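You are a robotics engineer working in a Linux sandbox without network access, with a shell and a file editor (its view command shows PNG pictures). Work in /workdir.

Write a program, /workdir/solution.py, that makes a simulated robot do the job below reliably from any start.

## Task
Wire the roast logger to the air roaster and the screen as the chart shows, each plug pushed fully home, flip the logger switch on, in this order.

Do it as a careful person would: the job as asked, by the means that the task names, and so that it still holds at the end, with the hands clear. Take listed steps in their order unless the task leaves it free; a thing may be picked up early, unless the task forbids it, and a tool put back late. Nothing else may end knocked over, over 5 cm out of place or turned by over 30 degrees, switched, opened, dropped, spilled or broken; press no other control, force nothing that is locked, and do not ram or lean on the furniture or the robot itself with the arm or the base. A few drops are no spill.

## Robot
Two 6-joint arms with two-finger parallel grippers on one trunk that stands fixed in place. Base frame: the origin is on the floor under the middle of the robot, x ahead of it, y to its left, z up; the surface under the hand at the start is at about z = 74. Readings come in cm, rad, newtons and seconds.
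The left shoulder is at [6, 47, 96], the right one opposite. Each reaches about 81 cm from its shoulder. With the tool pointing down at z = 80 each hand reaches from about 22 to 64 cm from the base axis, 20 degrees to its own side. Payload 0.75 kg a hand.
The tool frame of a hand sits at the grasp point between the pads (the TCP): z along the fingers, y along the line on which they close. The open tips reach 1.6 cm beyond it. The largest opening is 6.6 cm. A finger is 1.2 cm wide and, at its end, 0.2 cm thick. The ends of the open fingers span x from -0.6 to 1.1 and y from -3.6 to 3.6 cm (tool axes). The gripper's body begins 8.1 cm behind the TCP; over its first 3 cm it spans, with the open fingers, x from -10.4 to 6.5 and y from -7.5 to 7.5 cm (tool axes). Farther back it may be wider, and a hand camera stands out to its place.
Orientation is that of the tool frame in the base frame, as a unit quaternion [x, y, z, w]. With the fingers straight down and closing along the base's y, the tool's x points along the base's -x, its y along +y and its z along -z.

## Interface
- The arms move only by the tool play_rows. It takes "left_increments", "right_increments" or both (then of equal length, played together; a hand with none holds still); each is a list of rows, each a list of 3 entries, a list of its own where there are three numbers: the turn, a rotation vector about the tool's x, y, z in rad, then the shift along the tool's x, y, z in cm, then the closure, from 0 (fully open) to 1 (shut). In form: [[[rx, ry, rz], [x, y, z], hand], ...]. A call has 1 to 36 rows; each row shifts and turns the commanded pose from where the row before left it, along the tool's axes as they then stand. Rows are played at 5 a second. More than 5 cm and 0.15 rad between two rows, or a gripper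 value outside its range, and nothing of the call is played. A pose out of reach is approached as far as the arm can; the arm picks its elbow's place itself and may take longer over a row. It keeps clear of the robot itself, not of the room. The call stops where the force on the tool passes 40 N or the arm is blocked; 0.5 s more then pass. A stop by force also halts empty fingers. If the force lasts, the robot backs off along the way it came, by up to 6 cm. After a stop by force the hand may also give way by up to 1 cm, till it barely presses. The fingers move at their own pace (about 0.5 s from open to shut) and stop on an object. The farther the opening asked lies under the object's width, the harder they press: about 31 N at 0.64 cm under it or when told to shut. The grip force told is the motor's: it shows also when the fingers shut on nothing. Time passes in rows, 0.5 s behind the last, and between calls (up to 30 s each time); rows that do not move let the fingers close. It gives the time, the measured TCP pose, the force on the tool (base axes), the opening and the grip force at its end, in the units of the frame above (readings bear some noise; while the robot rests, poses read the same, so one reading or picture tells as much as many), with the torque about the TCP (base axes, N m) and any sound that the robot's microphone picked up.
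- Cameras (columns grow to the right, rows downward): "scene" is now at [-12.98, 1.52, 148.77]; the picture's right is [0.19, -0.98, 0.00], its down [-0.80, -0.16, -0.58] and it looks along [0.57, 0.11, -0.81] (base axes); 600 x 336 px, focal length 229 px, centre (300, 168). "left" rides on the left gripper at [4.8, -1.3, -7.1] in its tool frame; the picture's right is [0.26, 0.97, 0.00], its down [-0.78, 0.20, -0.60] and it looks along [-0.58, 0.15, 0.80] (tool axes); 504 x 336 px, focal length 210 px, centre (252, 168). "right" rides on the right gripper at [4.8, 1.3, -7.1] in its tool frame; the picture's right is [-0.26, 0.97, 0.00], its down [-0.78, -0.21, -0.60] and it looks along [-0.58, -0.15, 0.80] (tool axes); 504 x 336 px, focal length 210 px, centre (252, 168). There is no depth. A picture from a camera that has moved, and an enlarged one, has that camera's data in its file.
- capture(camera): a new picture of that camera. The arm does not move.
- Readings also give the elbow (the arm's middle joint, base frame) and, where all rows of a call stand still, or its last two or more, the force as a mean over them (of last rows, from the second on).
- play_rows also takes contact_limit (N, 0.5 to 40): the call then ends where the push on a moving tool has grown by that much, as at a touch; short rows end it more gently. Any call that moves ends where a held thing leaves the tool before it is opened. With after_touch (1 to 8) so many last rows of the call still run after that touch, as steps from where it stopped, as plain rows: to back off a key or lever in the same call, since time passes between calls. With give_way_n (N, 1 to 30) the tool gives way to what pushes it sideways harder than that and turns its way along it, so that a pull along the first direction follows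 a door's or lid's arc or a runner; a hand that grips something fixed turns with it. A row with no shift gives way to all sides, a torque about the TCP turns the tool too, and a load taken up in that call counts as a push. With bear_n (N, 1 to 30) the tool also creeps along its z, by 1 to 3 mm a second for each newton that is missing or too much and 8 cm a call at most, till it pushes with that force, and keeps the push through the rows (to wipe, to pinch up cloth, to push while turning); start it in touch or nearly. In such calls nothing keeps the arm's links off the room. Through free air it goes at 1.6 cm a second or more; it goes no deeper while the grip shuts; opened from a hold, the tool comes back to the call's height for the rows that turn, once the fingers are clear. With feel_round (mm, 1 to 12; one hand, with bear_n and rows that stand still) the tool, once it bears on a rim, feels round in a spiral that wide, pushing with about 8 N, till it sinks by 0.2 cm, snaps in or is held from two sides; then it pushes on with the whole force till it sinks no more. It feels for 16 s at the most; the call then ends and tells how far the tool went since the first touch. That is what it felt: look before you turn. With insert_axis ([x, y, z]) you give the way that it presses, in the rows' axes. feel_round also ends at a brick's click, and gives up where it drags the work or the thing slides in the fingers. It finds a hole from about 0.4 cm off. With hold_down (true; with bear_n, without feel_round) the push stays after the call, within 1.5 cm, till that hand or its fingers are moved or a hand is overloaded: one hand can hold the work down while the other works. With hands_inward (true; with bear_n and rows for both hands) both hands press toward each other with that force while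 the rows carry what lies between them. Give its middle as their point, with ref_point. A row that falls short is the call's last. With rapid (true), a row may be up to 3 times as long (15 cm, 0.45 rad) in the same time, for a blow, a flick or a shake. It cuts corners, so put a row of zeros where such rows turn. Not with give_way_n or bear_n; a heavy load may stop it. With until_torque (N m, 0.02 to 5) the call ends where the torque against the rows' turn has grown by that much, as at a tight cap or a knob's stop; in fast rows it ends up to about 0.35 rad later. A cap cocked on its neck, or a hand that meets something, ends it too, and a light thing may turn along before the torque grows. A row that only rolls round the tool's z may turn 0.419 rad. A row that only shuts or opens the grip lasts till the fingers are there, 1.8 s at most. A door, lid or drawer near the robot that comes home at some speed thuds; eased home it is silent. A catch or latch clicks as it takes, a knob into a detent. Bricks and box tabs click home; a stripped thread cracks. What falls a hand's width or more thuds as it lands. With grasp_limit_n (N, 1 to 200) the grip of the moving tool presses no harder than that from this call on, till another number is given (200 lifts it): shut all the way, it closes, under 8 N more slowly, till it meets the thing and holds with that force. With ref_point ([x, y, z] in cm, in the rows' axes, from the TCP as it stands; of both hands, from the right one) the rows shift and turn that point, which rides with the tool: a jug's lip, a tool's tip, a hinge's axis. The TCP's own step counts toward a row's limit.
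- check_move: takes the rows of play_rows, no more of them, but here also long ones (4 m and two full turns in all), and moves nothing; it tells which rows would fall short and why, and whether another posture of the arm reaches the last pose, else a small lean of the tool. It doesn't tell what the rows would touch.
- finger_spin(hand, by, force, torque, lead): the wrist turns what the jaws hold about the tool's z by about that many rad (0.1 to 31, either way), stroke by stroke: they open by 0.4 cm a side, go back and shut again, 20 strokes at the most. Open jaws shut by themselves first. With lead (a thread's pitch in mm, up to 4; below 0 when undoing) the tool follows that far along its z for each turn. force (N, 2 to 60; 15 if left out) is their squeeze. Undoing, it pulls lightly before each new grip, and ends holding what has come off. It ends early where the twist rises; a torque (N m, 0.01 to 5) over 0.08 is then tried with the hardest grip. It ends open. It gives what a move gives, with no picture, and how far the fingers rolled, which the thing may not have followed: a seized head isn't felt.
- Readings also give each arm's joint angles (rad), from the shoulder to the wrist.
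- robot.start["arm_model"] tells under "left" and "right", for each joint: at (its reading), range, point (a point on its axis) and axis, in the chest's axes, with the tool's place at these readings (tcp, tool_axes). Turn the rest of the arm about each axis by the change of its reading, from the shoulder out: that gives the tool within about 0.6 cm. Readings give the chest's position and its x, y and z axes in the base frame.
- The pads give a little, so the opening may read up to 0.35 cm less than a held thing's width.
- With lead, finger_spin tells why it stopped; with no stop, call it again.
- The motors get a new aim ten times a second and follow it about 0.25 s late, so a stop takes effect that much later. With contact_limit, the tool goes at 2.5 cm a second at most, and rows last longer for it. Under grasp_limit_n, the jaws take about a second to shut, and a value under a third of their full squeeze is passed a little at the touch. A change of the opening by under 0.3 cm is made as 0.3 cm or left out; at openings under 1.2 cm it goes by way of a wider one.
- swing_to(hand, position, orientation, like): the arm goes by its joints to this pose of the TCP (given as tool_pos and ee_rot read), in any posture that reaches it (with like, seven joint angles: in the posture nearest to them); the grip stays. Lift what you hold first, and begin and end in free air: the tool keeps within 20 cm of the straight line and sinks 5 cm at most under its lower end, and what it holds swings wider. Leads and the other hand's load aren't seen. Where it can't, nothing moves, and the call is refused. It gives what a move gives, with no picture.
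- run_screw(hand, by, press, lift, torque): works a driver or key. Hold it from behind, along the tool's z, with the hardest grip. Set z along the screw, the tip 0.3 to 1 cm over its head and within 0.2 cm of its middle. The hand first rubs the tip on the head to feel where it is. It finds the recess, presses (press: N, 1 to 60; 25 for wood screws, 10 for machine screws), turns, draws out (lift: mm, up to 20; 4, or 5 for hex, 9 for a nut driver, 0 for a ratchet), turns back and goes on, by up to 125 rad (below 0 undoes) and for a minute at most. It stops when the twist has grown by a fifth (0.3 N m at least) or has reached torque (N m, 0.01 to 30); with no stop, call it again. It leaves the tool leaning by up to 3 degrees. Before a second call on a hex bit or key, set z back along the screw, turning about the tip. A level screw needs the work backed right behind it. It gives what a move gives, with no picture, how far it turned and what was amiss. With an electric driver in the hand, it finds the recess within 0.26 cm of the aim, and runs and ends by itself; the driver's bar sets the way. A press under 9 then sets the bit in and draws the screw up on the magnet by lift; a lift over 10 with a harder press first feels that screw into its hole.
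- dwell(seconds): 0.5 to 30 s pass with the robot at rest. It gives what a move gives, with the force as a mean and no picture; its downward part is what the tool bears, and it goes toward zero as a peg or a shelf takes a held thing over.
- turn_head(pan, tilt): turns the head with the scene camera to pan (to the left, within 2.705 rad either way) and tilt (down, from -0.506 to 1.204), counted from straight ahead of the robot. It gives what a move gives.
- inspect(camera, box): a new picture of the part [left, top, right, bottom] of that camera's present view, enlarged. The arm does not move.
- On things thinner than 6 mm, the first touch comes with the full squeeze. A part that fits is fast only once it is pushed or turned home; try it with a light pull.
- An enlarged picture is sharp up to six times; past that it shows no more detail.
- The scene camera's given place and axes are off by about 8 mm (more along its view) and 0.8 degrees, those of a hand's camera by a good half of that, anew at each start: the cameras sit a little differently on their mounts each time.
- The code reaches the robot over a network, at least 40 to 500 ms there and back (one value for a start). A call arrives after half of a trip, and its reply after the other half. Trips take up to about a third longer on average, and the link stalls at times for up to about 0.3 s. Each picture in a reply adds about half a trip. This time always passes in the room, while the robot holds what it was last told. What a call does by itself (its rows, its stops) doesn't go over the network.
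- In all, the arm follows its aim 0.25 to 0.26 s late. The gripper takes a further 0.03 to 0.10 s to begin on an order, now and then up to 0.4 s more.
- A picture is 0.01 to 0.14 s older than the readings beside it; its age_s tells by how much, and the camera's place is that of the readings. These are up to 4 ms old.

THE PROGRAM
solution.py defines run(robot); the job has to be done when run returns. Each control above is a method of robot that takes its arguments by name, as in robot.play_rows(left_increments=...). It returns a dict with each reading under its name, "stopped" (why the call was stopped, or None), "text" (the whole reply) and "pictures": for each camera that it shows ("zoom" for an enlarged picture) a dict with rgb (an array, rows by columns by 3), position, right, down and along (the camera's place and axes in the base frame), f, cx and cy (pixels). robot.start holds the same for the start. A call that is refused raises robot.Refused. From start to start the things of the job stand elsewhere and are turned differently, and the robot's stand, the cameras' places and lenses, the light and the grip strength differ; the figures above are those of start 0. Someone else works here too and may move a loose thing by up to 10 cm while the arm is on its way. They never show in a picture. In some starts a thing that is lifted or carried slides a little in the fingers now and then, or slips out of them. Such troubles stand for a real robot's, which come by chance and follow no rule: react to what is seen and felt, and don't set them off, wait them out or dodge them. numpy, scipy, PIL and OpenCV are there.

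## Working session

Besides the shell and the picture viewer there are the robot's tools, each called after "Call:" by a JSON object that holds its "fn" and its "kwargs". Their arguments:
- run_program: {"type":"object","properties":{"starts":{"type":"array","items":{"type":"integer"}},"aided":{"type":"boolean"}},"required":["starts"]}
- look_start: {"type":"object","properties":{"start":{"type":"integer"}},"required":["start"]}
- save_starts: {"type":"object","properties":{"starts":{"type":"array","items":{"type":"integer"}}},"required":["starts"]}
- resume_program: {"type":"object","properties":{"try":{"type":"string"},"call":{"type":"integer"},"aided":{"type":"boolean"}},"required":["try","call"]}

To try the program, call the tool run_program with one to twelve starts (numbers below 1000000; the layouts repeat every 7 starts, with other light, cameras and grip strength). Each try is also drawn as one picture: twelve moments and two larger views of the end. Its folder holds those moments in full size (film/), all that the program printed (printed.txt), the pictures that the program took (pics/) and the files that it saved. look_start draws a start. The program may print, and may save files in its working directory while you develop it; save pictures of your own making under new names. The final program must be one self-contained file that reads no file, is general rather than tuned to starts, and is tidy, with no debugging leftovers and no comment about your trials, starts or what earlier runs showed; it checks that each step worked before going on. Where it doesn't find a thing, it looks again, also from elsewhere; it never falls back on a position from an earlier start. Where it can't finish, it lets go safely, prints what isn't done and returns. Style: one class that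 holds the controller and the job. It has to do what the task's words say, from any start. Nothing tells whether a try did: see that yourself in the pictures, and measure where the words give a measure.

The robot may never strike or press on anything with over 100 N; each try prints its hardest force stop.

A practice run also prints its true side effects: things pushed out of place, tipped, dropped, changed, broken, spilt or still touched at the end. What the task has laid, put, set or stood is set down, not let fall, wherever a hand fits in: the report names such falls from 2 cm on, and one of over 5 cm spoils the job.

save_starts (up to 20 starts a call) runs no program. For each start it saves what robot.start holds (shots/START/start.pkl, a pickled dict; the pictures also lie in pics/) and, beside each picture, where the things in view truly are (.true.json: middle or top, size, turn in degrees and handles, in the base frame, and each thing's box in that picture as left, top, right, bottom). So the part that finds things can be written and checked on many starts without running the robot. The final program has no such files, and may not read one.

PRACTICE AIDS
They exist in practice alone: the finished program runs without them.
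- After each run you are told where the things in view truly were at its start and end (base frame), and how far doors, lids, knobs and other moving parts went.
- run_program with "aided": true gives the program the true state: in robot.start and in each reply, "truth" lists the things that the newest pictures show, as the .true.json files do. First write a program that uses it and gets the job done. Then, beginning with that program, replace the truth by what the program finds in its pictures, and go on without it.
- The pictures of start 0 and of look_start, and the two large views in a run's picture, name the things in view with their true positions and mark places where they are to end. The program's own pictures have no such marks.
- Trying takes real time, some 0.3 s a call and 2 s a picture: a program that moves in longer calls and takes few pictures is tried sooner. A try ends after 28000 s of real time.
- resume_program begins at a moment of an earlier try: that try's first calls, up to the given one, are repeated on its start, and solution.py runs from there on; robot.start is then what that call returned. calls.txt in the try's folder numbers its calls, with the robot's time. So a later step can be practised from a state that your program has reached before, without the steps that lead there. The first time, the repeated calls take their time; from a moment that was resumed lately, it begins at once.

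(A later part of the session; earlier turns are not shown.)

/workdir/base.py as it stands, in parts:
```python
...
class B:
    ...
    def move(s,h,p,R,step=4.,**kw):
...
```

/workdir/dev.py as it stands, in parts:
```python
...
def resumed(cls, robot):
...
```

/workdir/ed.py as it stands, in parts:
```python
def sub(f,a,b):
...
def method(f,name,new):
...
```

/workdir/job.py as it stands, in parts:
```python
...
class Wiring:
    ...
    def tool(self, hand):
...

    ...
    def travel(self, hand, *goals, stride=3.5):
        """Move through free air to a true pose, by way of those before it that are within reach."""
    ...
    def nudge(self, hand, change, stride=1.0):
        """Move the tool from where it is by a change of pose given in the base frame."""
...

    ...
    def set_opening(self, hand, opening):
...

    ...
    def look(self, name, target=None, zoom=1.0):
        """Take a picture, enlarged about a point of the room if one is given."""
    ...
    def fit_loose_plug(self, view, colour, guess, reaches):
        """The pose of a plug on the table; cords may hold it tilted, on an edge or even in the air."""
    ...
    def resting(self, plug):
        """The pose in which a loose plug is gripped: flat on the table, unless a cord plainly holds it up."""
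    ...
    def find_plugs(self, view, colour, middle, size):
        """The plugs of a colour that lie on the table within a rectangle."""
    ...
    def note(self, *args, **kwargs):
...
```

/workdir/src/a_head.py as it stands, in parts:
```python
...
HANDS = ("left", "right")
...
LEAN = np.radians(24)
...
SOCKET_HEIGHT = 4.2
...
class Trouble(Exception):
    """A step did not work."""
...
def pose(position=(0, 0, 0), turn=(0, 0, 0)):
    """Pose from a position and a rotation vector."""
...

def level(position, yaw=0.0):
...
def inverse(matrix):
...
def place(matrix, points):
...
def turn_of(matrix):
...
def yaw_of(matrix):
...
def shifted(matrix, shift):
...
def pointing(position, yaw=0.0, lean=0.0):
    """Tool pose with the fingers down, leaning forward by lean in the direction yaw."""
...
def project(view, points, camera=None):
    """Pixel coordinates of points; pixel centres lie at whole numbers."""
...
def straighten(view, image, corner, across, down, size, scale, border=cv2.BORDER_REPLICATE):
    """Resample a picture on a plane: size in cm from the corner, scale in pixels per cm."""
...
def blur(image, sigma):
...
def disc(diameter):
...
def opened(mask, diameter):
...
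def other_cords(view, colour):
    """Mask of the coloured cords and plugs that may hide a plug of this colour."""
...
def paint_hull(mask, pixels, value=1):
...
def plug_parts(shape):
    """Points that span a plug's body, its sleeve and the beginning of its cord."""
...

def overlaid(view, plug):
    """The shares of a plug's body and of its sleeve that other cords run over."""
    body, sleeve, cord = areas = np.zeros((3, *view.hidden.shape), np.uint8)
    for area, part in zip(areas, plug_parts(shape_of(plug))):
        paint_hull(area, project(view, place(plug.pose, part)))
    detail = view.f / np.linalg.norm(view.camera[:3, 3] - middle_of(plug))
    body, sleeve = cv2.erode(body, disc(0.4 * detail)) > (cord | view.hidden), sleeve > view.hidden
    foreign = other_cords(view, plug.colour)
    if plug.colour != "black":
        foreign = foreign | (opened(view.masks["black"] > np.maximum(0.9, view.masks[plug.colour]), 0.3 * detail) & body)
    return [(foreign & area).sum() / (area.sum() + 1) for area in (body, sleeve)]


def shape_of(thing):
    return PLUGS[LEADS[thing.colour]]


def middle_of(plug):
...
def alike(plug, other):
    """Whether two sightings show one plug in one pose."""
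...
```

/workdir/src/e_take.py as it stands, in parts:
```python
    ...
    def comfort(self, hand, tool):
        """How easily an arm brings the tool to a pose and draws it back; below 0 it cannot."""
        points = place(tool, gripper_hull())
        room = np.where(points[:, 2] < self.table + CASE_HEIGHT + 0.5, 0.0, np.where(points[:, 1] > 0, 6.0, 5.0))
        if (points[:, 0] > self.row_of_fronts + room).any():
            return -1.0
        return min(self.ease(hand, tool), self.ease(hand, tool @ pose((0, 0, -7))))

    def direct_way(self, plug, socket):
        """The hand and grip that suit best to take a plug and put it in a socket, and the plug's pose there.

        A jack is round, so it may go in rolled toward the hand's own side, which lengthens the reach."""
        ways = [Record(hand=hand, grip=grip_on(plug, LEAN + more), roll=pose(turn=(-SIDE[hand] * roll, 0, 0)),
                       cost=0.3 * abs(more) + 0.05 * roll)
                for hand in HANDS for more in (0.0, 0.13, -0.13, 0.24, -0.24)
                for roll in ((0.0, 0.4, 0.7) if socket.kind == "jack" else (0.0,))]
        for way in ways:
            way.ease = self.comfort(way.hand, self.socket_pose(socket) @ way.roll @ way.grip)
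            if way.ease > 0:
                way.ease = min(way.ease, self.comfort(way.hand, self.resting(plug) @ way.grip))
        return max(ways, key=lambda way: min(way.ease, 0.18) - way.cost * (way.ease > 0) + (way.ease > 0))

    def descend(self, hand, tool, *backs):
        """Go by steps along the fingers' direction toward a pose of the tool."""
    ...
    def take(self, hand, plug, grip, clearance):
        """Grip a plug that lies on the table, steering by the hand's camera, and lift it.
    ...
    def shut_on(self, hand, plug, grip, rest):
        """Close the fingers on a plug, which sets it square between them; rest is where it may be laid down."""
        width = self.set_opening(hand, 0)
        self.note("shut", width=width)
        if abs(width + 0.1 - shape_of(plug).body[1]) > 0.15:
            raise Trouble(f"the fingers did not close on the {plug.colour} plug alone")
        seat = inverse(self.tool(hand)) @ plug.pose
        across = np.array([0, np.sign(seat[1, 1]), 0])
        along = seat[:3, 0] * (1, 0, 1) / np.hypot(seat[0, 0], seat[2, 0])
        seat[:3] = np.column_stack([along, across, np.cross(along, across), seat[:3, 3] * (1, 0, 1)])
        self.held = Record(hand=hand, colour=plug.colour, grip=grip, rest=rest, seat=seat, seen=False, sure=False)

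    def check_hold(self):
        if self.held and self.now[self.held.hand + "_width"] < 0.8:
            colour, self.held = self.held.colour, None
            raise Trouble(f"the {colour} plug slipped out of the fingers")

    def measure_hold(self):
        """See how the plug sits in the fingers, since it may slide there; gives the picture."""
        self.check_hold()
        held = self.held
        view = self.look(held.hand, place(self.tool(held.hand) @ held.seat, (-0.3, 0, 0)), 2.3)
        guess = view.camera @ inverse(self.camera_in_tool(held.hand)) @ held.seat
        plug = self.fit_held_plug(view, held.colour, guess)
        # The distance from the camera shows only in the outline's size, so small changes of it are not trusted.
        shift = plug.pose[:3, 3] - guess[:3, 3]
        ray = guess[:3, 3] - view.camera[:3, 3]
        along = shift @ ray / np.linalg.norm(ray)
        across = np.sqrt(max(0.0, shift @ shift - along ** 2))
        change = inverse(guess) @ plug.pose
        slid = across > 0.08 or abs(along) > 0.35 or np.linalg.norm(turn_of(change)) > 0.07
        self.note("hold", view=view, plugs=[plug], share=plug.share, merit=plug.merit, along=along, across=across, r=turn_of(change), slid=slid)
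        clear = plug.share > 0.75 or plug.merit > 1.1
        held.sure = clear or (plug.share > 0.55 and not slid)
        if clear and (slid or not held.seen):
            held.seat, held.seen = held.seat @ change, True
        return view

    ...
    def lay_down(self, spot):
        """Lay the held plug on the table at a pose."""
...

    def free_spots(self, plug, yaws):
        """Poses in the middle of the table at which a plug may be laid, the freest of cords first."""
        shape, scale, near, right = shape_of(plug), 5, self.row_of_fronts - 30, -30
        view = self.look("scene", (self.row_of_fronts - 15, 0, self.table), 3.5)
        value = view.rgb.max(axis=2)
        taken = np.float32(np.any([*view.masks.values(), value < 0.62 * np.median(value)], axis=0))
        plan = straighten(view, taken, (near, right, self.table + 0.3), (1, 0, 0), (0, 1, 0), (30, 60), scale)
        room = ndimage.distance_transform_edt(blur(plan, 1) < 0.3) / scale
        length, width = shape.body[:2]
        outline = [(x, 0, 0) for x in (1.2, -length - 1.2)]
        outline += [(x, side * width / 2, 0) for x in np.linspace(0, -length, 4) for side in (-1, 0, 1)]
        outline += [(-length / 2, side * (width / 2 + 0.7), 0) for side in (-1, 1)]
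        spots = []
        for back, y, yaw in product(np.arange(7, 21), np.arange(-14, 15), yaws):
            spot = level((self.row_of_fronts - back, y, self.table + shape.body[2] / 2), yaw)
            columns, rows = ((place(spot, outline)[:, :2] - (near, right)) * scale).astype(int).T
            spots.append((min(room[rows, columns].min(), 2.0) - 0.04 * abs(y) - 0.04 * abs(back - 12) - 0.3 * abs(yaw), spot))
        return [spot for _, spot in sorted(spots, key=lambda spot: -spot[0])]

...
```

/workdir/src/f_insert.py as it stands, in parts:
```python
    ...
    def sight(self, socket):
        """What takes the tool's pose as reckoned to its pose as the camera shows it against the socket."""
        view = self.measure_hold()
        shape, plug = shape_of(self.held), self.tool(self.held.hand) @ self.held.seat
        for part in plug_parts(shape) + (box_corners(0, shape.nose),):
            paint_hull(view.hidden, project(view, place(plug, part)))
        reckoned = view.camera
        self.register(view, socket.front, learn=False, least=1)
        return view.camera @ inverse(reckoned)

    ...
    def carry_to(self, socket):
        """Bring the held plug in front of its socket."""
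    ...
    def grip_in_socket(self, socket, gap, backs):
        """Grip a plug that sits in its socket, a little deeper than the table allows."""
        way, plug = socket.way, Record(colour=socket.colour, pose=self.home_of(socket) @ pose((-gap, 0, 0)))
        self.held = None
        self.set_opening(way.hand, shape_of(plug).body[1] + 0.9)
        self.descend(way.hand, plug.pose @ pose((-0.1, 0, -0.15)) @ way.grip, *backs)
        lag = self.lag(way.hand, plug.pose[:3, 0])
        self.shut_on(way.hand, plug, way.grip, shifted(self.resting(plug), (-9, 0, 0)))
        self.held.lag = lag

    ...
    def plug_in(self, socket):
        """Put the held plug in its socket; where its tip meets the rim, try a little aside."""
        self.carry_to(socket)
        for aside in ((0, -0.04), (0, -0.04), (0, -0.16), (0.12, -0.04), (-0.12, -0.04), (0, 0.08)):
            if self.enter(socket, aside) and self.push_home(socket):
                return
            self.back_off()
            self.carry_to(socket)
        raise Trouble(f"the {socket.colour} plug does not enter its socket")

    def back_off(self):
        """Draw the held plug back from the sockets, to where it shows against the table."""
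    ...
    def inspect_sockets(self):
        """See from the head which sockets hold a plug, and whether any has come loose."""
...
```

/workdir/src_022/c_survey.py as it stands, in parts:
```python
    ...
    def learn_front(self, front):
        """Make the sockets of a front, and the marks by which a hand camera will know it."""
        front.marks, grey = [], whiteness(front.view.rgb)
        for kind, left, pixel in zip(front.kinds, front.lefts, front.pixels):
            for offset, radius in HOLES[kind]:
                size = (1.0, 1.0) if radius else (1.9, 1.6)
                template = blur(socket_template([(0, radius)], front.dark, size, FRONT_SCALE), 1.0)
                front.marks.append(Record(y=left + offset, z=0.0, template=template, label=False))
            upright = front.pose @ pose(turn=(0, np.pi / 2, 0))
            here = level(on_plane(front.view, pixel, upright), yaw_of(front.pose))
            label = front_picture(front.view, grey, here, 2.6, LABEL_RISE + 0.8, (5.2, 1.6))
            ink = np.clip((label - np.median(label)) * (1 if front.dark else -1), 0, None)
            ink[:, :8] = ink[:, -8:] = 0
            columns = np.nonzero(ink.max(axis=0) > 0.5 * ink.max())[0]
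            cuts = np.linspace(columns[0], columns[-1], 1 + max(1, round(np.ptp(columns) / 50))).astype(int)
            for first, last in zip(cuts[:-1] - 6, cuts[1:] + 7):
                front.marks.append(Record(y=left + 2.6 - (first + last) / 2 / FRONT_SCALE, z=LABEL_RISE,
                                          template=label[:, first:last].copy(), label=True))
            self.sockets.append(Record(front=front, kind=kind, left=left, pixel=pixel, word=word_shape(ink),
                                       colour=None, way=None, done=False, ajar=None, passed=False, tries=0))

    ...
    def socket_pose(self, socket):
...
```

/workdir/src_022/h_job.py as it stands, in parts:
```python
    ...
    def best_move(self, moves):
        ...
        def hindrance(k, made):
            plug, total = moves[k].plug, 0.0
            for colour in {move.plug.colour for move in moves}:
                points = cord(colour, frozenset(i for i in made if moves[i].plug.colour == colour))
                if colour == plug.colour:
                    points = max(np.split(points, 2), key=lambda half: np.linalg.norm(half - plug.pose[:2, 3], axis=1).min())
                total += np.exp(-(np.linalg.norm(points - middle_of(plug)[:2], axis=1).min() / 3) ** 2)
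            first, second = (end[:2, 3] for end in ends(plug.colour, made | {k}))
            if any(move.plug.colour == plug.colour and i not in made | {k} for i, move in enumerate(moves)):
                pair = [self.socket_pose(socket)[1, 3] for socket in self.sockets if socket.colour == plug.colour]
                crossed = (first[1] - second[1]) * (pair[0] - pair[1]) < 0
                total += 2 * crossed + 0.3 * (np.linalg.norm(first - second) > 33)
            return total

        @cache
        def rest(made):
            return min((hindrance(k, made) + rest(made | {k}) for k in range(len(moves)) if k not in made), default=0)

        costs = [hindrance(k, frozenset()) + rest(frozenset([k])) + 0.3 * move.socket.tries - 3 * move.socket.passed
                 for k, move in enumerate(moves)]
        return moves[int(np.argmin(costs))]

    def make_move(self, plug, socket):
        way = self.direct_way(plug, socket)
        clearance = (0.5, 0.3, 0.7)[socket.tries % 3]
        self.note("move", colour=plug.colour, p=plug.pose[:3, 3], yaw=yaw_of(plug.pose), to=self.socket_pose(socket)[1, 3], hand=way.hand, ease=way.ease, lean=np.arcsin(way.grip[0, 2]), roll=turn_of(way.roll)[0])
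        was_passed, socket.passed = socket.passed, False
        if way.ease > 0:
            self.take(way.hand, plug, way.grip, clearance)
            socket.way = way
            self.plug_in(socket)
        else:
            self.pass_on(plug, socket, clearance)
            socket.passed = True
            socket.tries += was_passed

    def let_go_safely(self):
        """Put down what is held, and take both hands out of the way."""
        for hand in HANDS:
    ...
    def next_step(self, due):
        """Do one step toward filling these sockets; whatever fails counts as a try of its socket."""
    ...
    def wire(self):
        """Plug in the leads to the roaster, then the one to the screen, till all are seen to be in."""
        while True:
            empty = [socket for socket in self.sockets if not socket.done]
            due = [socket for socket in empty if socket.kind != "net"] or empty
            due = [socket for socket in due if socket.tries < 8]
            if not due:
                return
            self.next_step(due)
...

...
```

View /workdir/v/a.png

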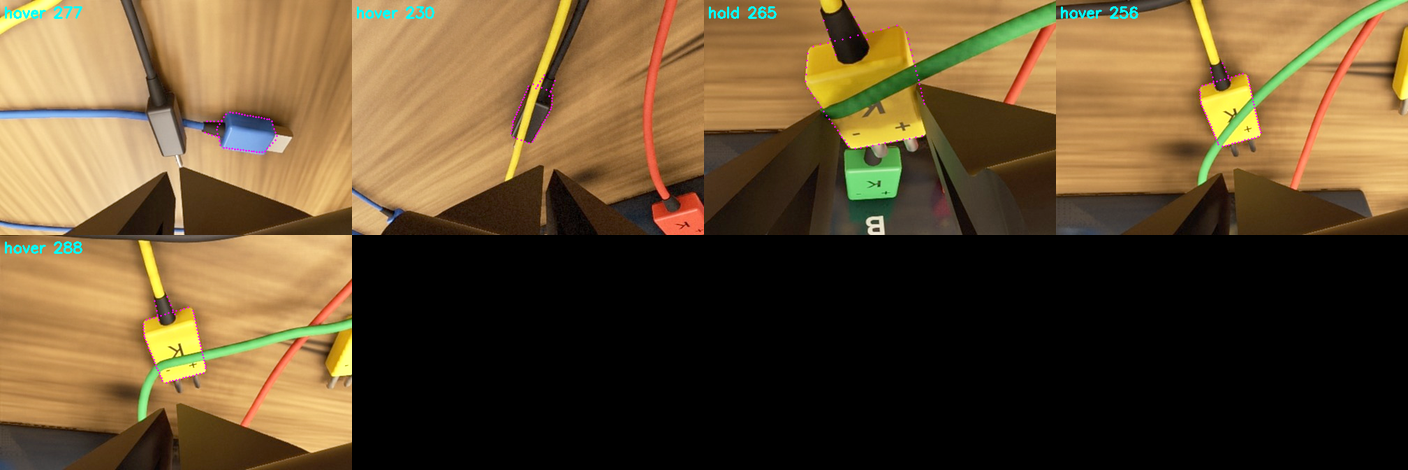

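```bash
cd /workdir && cat > /tmp/e.py <<'EOF'
from ed import *
p='/workdir/src/a_head.py'; s=open(p).read()
a=s.index('def overlaid'); b=s.index('def shape_of')
s=s[:a]+'''def cord_over(view, plug):
    """The angle between a plug and another cord that runs over it; None if there is none."""
    body, sleeve, cord = areas = np.zeros((3, *view.hidden.shape), np.uint8)
    for area, part in zip(areas, plug_parts(shape_of(plug))):
        paint_hull(area, project(view, place(plug.pose, part)))
    detail = view.f / np.linalg.norm(view.camera[:3, 3] - middle_of(plug))
    body = cv2.erode(body, disc(0.4 * detail)) > cord
    black = opened(view.masks["black"] > np.maximum(0.9, view.masks[plug.colour]), 0.3 * detail)
    pixels = np.argwhere(((other_cords(view, plug.colour) & (body | sleeve)) | (black & body)) > view.hidden)[:, ::-1]
    if len(pixels) < 0.2 * detail ** 2:
        return None
    along = np.diff(project(view, place(plug.pose, [(-3, 0, 0), (0, 0, 0)])), axis=0)[0]
    return np.arctan2(np.std(pixels @ (along[1], -along[0])), np.std(pixels @ along))


'''+s[b:]
open(p,'w').write(s)
sub('e_take.py','''            return -1.0
        return min(self.ease''','''            return -1.0
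        plugged = [place(self.socket_pose(socket), (-2.2, 0, 0)) for socket in self.sockets if socket.done]
        if tool[2, 3] < self.table + 3.5 and any((np.abs(points - plug) < (2.4, 1.4, 0.9)).all(axis=1).any() for plug in plugged):
            return -1.0
        return min(self.ease''')
sub('e_take.py','''cost=0.3 * abs(more) + 0.05 * roll)''','''pinch=False, cost=0.3 * abs(more) + 0.05 * roll)''')
method('e_take.py','descend','''    def steer(self, hand, *goals):
        """Go in short steps through some poses of the tool."""
        for goal in goals:
            if not self.nudge(hand, goal @ inverse(self.tool(hand))):
                raise Trouble(f"the {hand} hand was stopped on its way down")

    def look_closer(self, hand, plug):
        """Find a loose plug again with the hand's camera, along with any cord that runs over it."""
        view = self.look(hand, middle_of(plug), 2)
        near = self.find_plugs(view, plug.colour, middle_of(plug), (10, 10))
        self.note("hover", view=view, plugs=near)
        for other in near:
            if alike(plug, other):
                return other, cord_over(view, other)
        self.doubted.append(plug)
        self.seen_close = near
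        raise Trouble(f"the {plug.colour} plug is not where it was seen")

    def reach_for(self, plug, way, opening):
        """Bring the open fingers round a plug by sight; gives the plug, and how far to draw it back.

        The fingers go down shut and open just above the plug, so that no cord gets between them. Where
        a cord runs across the plug, they come in low from behind and push that cord ahead of them."""
        def stance(offset):
            return self.resting(plug) @ pose(offset) @ way.grip

        hand, away = way.hand, -way.grip[:3, 2]
        self.closure[hand] = 0.95
        self.travel(hand, stance(13 * away), stance(8 * away))
        plug, crossing = self.look_closer(hand, plug)
        shut, wide, last, back = [3.5 * away, 1.8 * away], [], [0.8 * away], 3.5
        if crossing and crossing > 0.55 and away[0] < -0.15 and not way.pinch and self.comfort(hand, stance((-7, 0, 1))) > 0:
            shut, wide, last, back = [(-7, 0, 4.5), (-4.6, 0, 2)], [(-3.2, 0, 0.65)], [(-0.6, 0, 0.65), (0, 0, 0.35)], 6.5
        self.steer(hand, *map(stance, shut))
        self.set_opening(hand, opening)
        self.steer(hand, *map(stance, wide))
        view = self.look(hand, middle_of(plug), 3)
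        closer = self.fit_loose_plug(view, plug.colour, self.resting(plug), (0.3, 0.15, 0.08))
        self.note("near", view=view, plugs=[closer], crossing=str(crossing), back=back, share=closer.share, p=closer.pose[:3, 3], r=Rotation.from_matrix(closer.pose[:3, :3]).as_euler("ZYX"))
        plug = closer if closer.share > 0.55 else plug
        self.steer(hand, *map(stance, last), stance((0, 0, 0)))
        self.note("miss", d=(inverse(stance((0, 0, 0))) @ self.tool(hand))[:3, 3])
        self.doubted, self.seen_close = [], []
        return plug, back
''')
method('e_take.py','take','''    def take(self, plug, way, clearance):
        """Grip a loose plug, or pinch its cord, and lift it; it is drawn back first, so that it hooks no cord."""
        hand = way.hand
        plug, back = self.reach_for(plug, way, 2.6 if way.pinch else shape_of(plug).body[1] + 2 * clearance)
        rest = self.resting(plug)
        if not way.pinch:
            self.shut_on(hand, plug, way.grip, rest)
        elif 0.2 < self.set_opening(hand, 0) < 1.0:
            self.held = Record(hand=hand, colour=plug.colour, grip=way.squared, rest=rest, least=0.15)
        else:
            raise Trouble(f"the fingers did not close on the {plug.colour} cord alone")
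        here, behind = self.tool(hand), level((0, 0, 0), yaw_of(rest))[:3, 0] * -1
        path = [shifted(here, behind * far + (0, 0, up)) for far, up in ((1, 0.9), (back, 1.6), (back, 6))]
        if self.comfort(hand, path[1]) < 0:
            path = [here @ pose((0, 0, -2.5)), shifted(here, (-1.5, 0, 6))]
        self.travel(hand, *path[:-1], shifted(path[-1], (min(0.0, self.row_of_fronts - 10 - path[-1][0, 3]), 0, 0)), stride=2.0)
        self.note("lifted", f=np.array(self.now[hand + "_force"]), width=self.now[hand + "_width"])
        self.check_hold()
        if self.now[hand + "_force"][2] < -13 or (not way.pinch and cord_over(*self.measure_hold())):
            raise Trouble(f"the {plug.colour} plug is caught on a cord")
''')
sub('e_take.py','seat=seat, seen=False, sure=False)','least=0.8, seat=seat, seen=False, sure=False)')
sub('e_take.py','+ "_width"] < 0.8:','+ "_width"] < self.held.least:')
sub('e_take.py','since it may slide there; gives the picture.','since it may slide there; gives the picture and the plug in it.')
sub('e_take.py','held.sure = clear or (plug.share > 0.55 and not slid)','held.sure = clear or (plug.merit > 0.7 and not slid)')
sub('e_take.py','''held.seat @ change, True
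        return view''','''held.seat @ change, True
        return view, plug''')
sub('f_insert.py','view = self.measure_hold()','view, _ = self.measure_hold()')
sub('f_insert.py','''        self.measure_hold()
        askew''','''        askew''')
sub('f_insert.py','''            self.back_off()
            self.carry_to(socket)''','''            self.back_off()
            self.measure_hold()
            self.carry_to(socket)''')
sub('f_insert.py','''            self.back_off()
            self.plug_in(socket)''','''            self.back_off()
            self.measure_hold()
            self.plug_in(socket)''')
sub('f_insert.py','self.descend(way.hand, plug.pose @ pose((-0.1, 0, -0.15)) @ way.grip, *backs)','self.steer(way.hand, *(plug.pose @ pose((-0.1, 0, -0.15)) @ way.grip @ pose((0, 0, -back)) for back in backs))')
sub('f_insert.py','shifted(self.resting(plug), (-9, 0, 0)))','shifted(plug.pose @ inverse(way.roll), (-9, 0, shape_of(plug).body[2] / 2 - SOCKET_HEIGHT)))')
method('e_take.py','free_spots','''    def free_spots(self, plug, middle, yaws):
        """Poses about some y of the table at which a plug may be laid, the freest of cords first."""
        shape, scale, near, right = shape_of(plug), 5, self.row_of_fronts - 30, middle - 30
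        view = self.look("scene", (self.row_of_fronts - 15, middle, self.table), 3.5)
        value = view.rgb.max(axis=2)
        taken = np.float32(np.any([*view.masks.values(), value < 0.62 * np.median(value)], axis=0))
        plan = straighten(view, taken, (near, right, self.table + 0.3), (1, 0, 0), (0, 1, 0), (30, 60), scale)
        room = ndimage.distance_transform_edt(blur(plan, 1) < 0.3) / scale
        length, width = shape.body[:2]
        outline = [(x, 0, 0) for x in (1.2, -length - 1.2)]
        outline += [(x, side * width / 2, 0) for x in np.linspace(0, -length, 4) for side in (-1, 0, 1)]
        outline += [(-length / 2, side * (width / 2 + 0.7), 0) for side in (-1, 1)]
        spots = []
        for back, y, yaw in product(np.arange(7, 21), np.arange(-14, 15), yaws):
            spot = level((self.row_of_fronts - back, middle + y, self.table + shape.body[2] / 2), yaw)
            columns, rows = ((place(spot, outline)[:, :2] - (near, right)) * scale).astype(int).T
            spots.append((min(room[rows, columns].min(), 2.0) - 0.04 * abs(y) - 0.04 * abs(back - 13) - 0.3 * abs(yaw), spot))
        return [spot for _, spot in sorted(spots, key=lambda spot: -spot[0])]
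''')
method('e_take.py','pass_on','''    def ways_to_shift(self, plug, pinch):
        """The ways in which a hand can take a plug, or else its cord, to lay it elsewhere; the best first."""
        ways = []
        for hand, lean, turn in product(HANDS, (LEAN, 0.65, 0.2, 0.0), (0.0, np.pi)):
            for skew in (0.0, 0.45, -0.45, 0.85, -0.85) if pinch else (0.0,):
                grip, squared = ((pinch_behind if pinch else grip_on)(plug, lean, turn + more) for more in (skew, 0))
                ways.append(Record(hand=hand, grip=grip, squared=squared, pinch=pinch,
                                   ease=self.comfort(hand, self.resting(plug) @ grip),
                                   cost=0.1 * abs(lean - LEAN) + 0.03 * turn + 0.15 * abs(skew)))
        return sorted((way for way in ways if way.ease > 0), key=lambda way: way.cost - min(way.ease, 0.15))[:8]

    def pass_on(self, plug, socket, clearance, pinch):
        """Lay a plug where the hand that serves its socket can take it, or at least nearer to that."""
        def ready(spot):
            swing = np.clip((spot[1, 3] - here) / 25, -0.75, 0.75)  # the cord turns the plug once it is let go
            return all(self.direct_way(Record(colour=plug.colour, pose=spot @ level((0, 0, 0), turn)), socket).ease > 0.05
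                       for turn in (swing, 0))

        ways = (not pinch and self.ways_to_shift(plug, False)) or self.ways_to_shift(plug, True)
        here, there = plug.pose[1, 3], self.socket_pose(socket)[1, 3]
        middle = np.clip(here, there - 10, there + 10) if here * there > 0 else 0.0
        for yaws, final in (((0.0, 0.35, -0.35), True), ((np.copysign(np.pi / 2, yaw_of(plug.pose)),), False)):
            for spot in self.free_spots(plug, middle, yaws)[:200]:
                able = (way for way in ways if self.comfort(way.hand, spot @ way.squared) > 0.08
                        and abs(yaw_of(spot @ way.squared @ pointing((0, 0, 0)))) < 1.7)
                way = next(able, None)
                if way and (not final or ready(spot)):
                    self.note("pass", hand=way.hand, pinch=way.pinch, spot=spot[:3, 3], yaw=yaw_of(spot), lean=np.arcsin(np.hypot(*way.grip[:2, 2])))
                    self.take(plug, way, clearance)
                    return self.lay_down(spot)
        raise Trouble(f"no hand can take the {plug.colour} plug where it lies")
''')
method('h_job.py','make_move','''    def make_move(self, plug, socket):
        """Put a plug in its socket, or else lay it where that is easier; a stubborn one is moved by its cord."""
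        way = self.direct_way(plug, socket)
        clearance, stubborn = (0.5, 0.3, 0.7)[socket.tries % 3], socket.fumbles % 3 == 2
        self.note("move", colour=plug.colour, p=plug.pose[:3, 3], yaw=yaw_of(plug.pose), to=self.socket_pose(socket)[1, 3], hand=way.hand, ease=way.ease, lean=np.arcsin(way.grip[0, 2]), roll=turn_of(way.roll)[0])
        was_passed, socket.passed = socket.passed, False
        socket.fumbles += 1
        if way.ease > 0.015 and not stubborn:
            self.take(plug, way, clearance)
            socket.way, socket.fumbles = way, 0
            self.plug_in(socket)
        else:
            self.pass_on(plug, socket, clearance, stubborn)
            socket.passed, socket.fumbles = True, 0
            socket.tries += was_passed
''')
sub('c_survey.py','passed=False, tries=0)','passed=False, tries=0, fumbles=0)')
sub('h_job.py','+ 0.3 * move.socket.tries - 3','+ 0.05 * move.socket.tries ** 2 - 3')
sub('h_job.py','.min() / 3) ** 2)','.min() / 3.5) ** 2)')
sub('h_job.py','socket.tries < 8','socket.tries < 10')
EOF
PYTHONPATH=/workdir python3 /tmp/e.py
cat > x_a.py <<'EOF'
def run(robot):
    w = resumed(X, robot); w.trail = {h: np.zeros(6) for h in HANDS}; w.troubles = 0
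    for so in w.sockets:
        so.fumbles = 0; so.tries = 0
        if so.way: so.way.pinch = False
    try:
        while [so for so in w.sockets if not so.done and so.kind != 'net']:
            w.next_step([so for so in w.sockets if not so.done and so.kind != 'net'])
        w.inspect_sockets()
    except Enough: print('enough')
    except Exception: print(traceback.format_exc()[-900:])
EOF
./rg.sh 022_start18 246 254 yel 100; sed -n 250,254p runs/022_start18/calls.txt | cut -c1-100; python3 mkstate.py 022_start18 251 && ./build.sh state.py x_cls.py x_a.py
```

```text
[246 434s] hold share=0.977 merit=1.078 along=-0.028 across=0.044 r=[-0.016 -0.025 -0.009] slid=Fals
[246 434s] gap p=[ 0.017  0.002 -0.068] r=[0.01  0.04  0.003] sure=True
[247 439s] pushed force=10 heard=snap p=[-0.029  0.149 -0.187] f=[-14.3   1.8   3.5] why=
[247 439s]   truth yel 43.8,7.8,74.6 y19 t90 | yel 47.0,-1.7,74.6 y19 t90 
[248 441s] pushed force=0 heard=snap p=[-0.037  0.134 -0.196] f=[-10.9   0.6   2.7] why=
[248 441s]   truth yel 43.8,7.8,74.6 y19 t90 | yel 47.0,-1.7,74.6 y19 t90 
[254 447s] move colour=yellow p=[48.372 -0.844 74.588] yaw=0.328 to=-8.081 hand=right ease=0.24 lean
[254 447s]   truth yel 43.8,7.8,74.6 y19 t90 | yel 47.0,-1.7,74.6 y19 t90 
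250 444.6 s play_rows
251 447.4 s play_rows
252 447.6 s inspect
253 447.8 s inspect
254 449.1 s inspect
the fingers did not close on the black plug alone
calls 251 time 447.4
```

```bash
cd /workdir && ls && wc -l src/*.py && cat x_a.py x_cls.py x_job.py build.sh dev.py
```

```text
__pycache__
base.py
build.sh
dev.py
dims.pkl
dims.py
ed.py
facestudy.py
facestudy2.py
finger.py
job.py
job_020.py
kin.py
lg.sh
mkstate.py
mont.py
paths.pkl
pics
replay.py
rg.sh
runs
shots
solution.py
src
src_017
src_020
src_022
start0
state.py
stiff.pkl
stiff14.pkl
study.pkl
study3.py
study4.py
t1.py
t10.py
t10b.py
t11.py
t12.py
t13.py
t14.py
t15.py
t16.py
t17.py
t18.py
t19.py
t2.py
t20.py
t21.py
t22.py
t23.py
t24.py
t25.py
t26.py
t27.py
t28.py
t29.py
t3.py
t4.py
t5.py
t6.py
t7.py
t8.py
t9.py
v
vis.py
vw.py
w16.pkl
w18.pkl
w20_14.pkl
w20_16.pkl
x_a.py
x_cls.py
x_ins.py
x_job.py
x_plugs.py
x_survey.py
  417 src/a_head.py
  262 src/b_arm.py
  410 src/c_survey.py
  177 src/d_plugs.py
  196 src/e_take.py
  158 src/f_insert.py
   43 src/g_switch.py
  128 src/h_job.py
    3 src/y_note.py
 1794 total
def run(robot):
    w = resumed(X, robot); w.trail = {h: np.zeros(6) for h in HANDS}; w.troubles = 0
    for so in w.sockets:
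        so.fumbles = 0; so.tries = 0
        if so.way: so.way.pinch = False
    try:
        while [so for so in w.sockets if not so.done and so.kind != 'net']:
            w.next_step([so for so in w.sockets if not so.done and so.kind != 'net'])
        w.inspect_sockets()
    except Enough: print('enough')
    except Exception: print(traceback.format_exc()[-900:])
class Enough(BaseException): pass
class X(Dev):
    troubles = 0; limit = 5
    def hook(s, tag, kw):
        if 'view' in kw and tag != 'register':
            v = kw['view']; d = dict(vars(v), rgb=cv2.imencode('.jpg', v.rgb, [1, 92])[1], hidden=cv2.imencode('.png', v.hidden)[1]); d.pop('masks')
            pickle.dump((tag, s.robot.n, d, [vars(p) for p in kw.get('plugs', [])]), s.vf); s.vf.flush()
        if tag in ('move', 'pushed', 'trouble') and 'truth' in s.now:
            s.log('  truth', ' | '.join('%s %.1f,%.1f,%.1f y%d t%d' % (t['name'][:3], *t['centre'], (t['yaw'] + 270) % 360 - 180, t['tilt']) for t in s.now['truth'] if 'plug' in t['name']))
        if tag == 'trouble':
            s.troubles += 1
            if s.troubles >= s.limit: raise Enough()
    def ask(s, control, **kw):
        r = Wiring.ask(s, control, **kw)
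        if r.get('stopped') and 'bear_n' not in kw: s.log('STOP', r['stopped'])
        if r.get('heard'): s.log('HEARD', r['heard'])
        return r
def run(robot):
    w = X(Recorder(robot)); w.vf = open('views.pkl', 'wb')
    try: w.do_job()
    except Enough: print('enough')
    except Exception: print(traceback.format_exc()[-900:])
#!/bin/bash
# usage: build.sh files...
cd /workdir; cat src/[a-y]_*.py > job.py; cat job.py dev.py "$@" > solution.py; python3 -m py_compile solution.py

# ---- development harness
import pickle, time, traceback
class Recorder:
    def __init__(s, robot):
        s._r = robot; s.start = robot.start; s.Refused = robot.Refused
        s.f = open('rec.pkl', 'wb'); pickle.dump(robot.start, s.f); s.n = 0
    def __getattr__(s, name):
        def call(**kw):
            try: r = getattr(s._r, name)(**kw)
            except s._r.Refused as e:
                pickle.dump((name, kw, str(e)), s.f); s.f.flush(); raise
            s.n += 1
            q = dict(r)
            if q.get('pictures'):
                q['pictures'] = {k: dict(p, rgb=cv2.imencode('.png', np.ascontiguousarray(p['rgb']))[1]) for k, p in q['pictures'].items()}
            pickle.dump((name, kw, q), s.f); s.f.flush()
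            return r
        return call
class Dev(Wiring):
    logf = None; quiet = False
    def log(s, *a):
        if s.logf is None: s.logf = open('log.txt', 'w')
        print('[%d %.0fs]' % (s.robot.n, s.now['time_s']), *a, file=s.logf, flush=True)
    def note(s, tag, **kw):
        with np.printoptions(precision=3, suppress=True, linewidth=250):
            s.log(tag, ' '.join('%s=%s' % (k, round(v, 3) if isinstance(v, float) else v) for k, v in kw.items()
                  if isinstance(v, (int, float, str, np.integer, np.floating, bool, np.bool_)) or (isinstance(v, np.ndarray) and v.ndim == 1)))
        s.hook(tag, kw)
    def hook(s, tag, kw): pass
def resumed(cls, robot):
    import zlib, base64
    w = cls.__new__(cls); vars(w).update(pickle.loads(zlib.decompress(base64.b64decode(STATE))))
    w.robot = Recorder(robot); w.robot.n = STATE_N; w.now = robot.start; w.vf = open('views.pkl', 'wb'); return w
```

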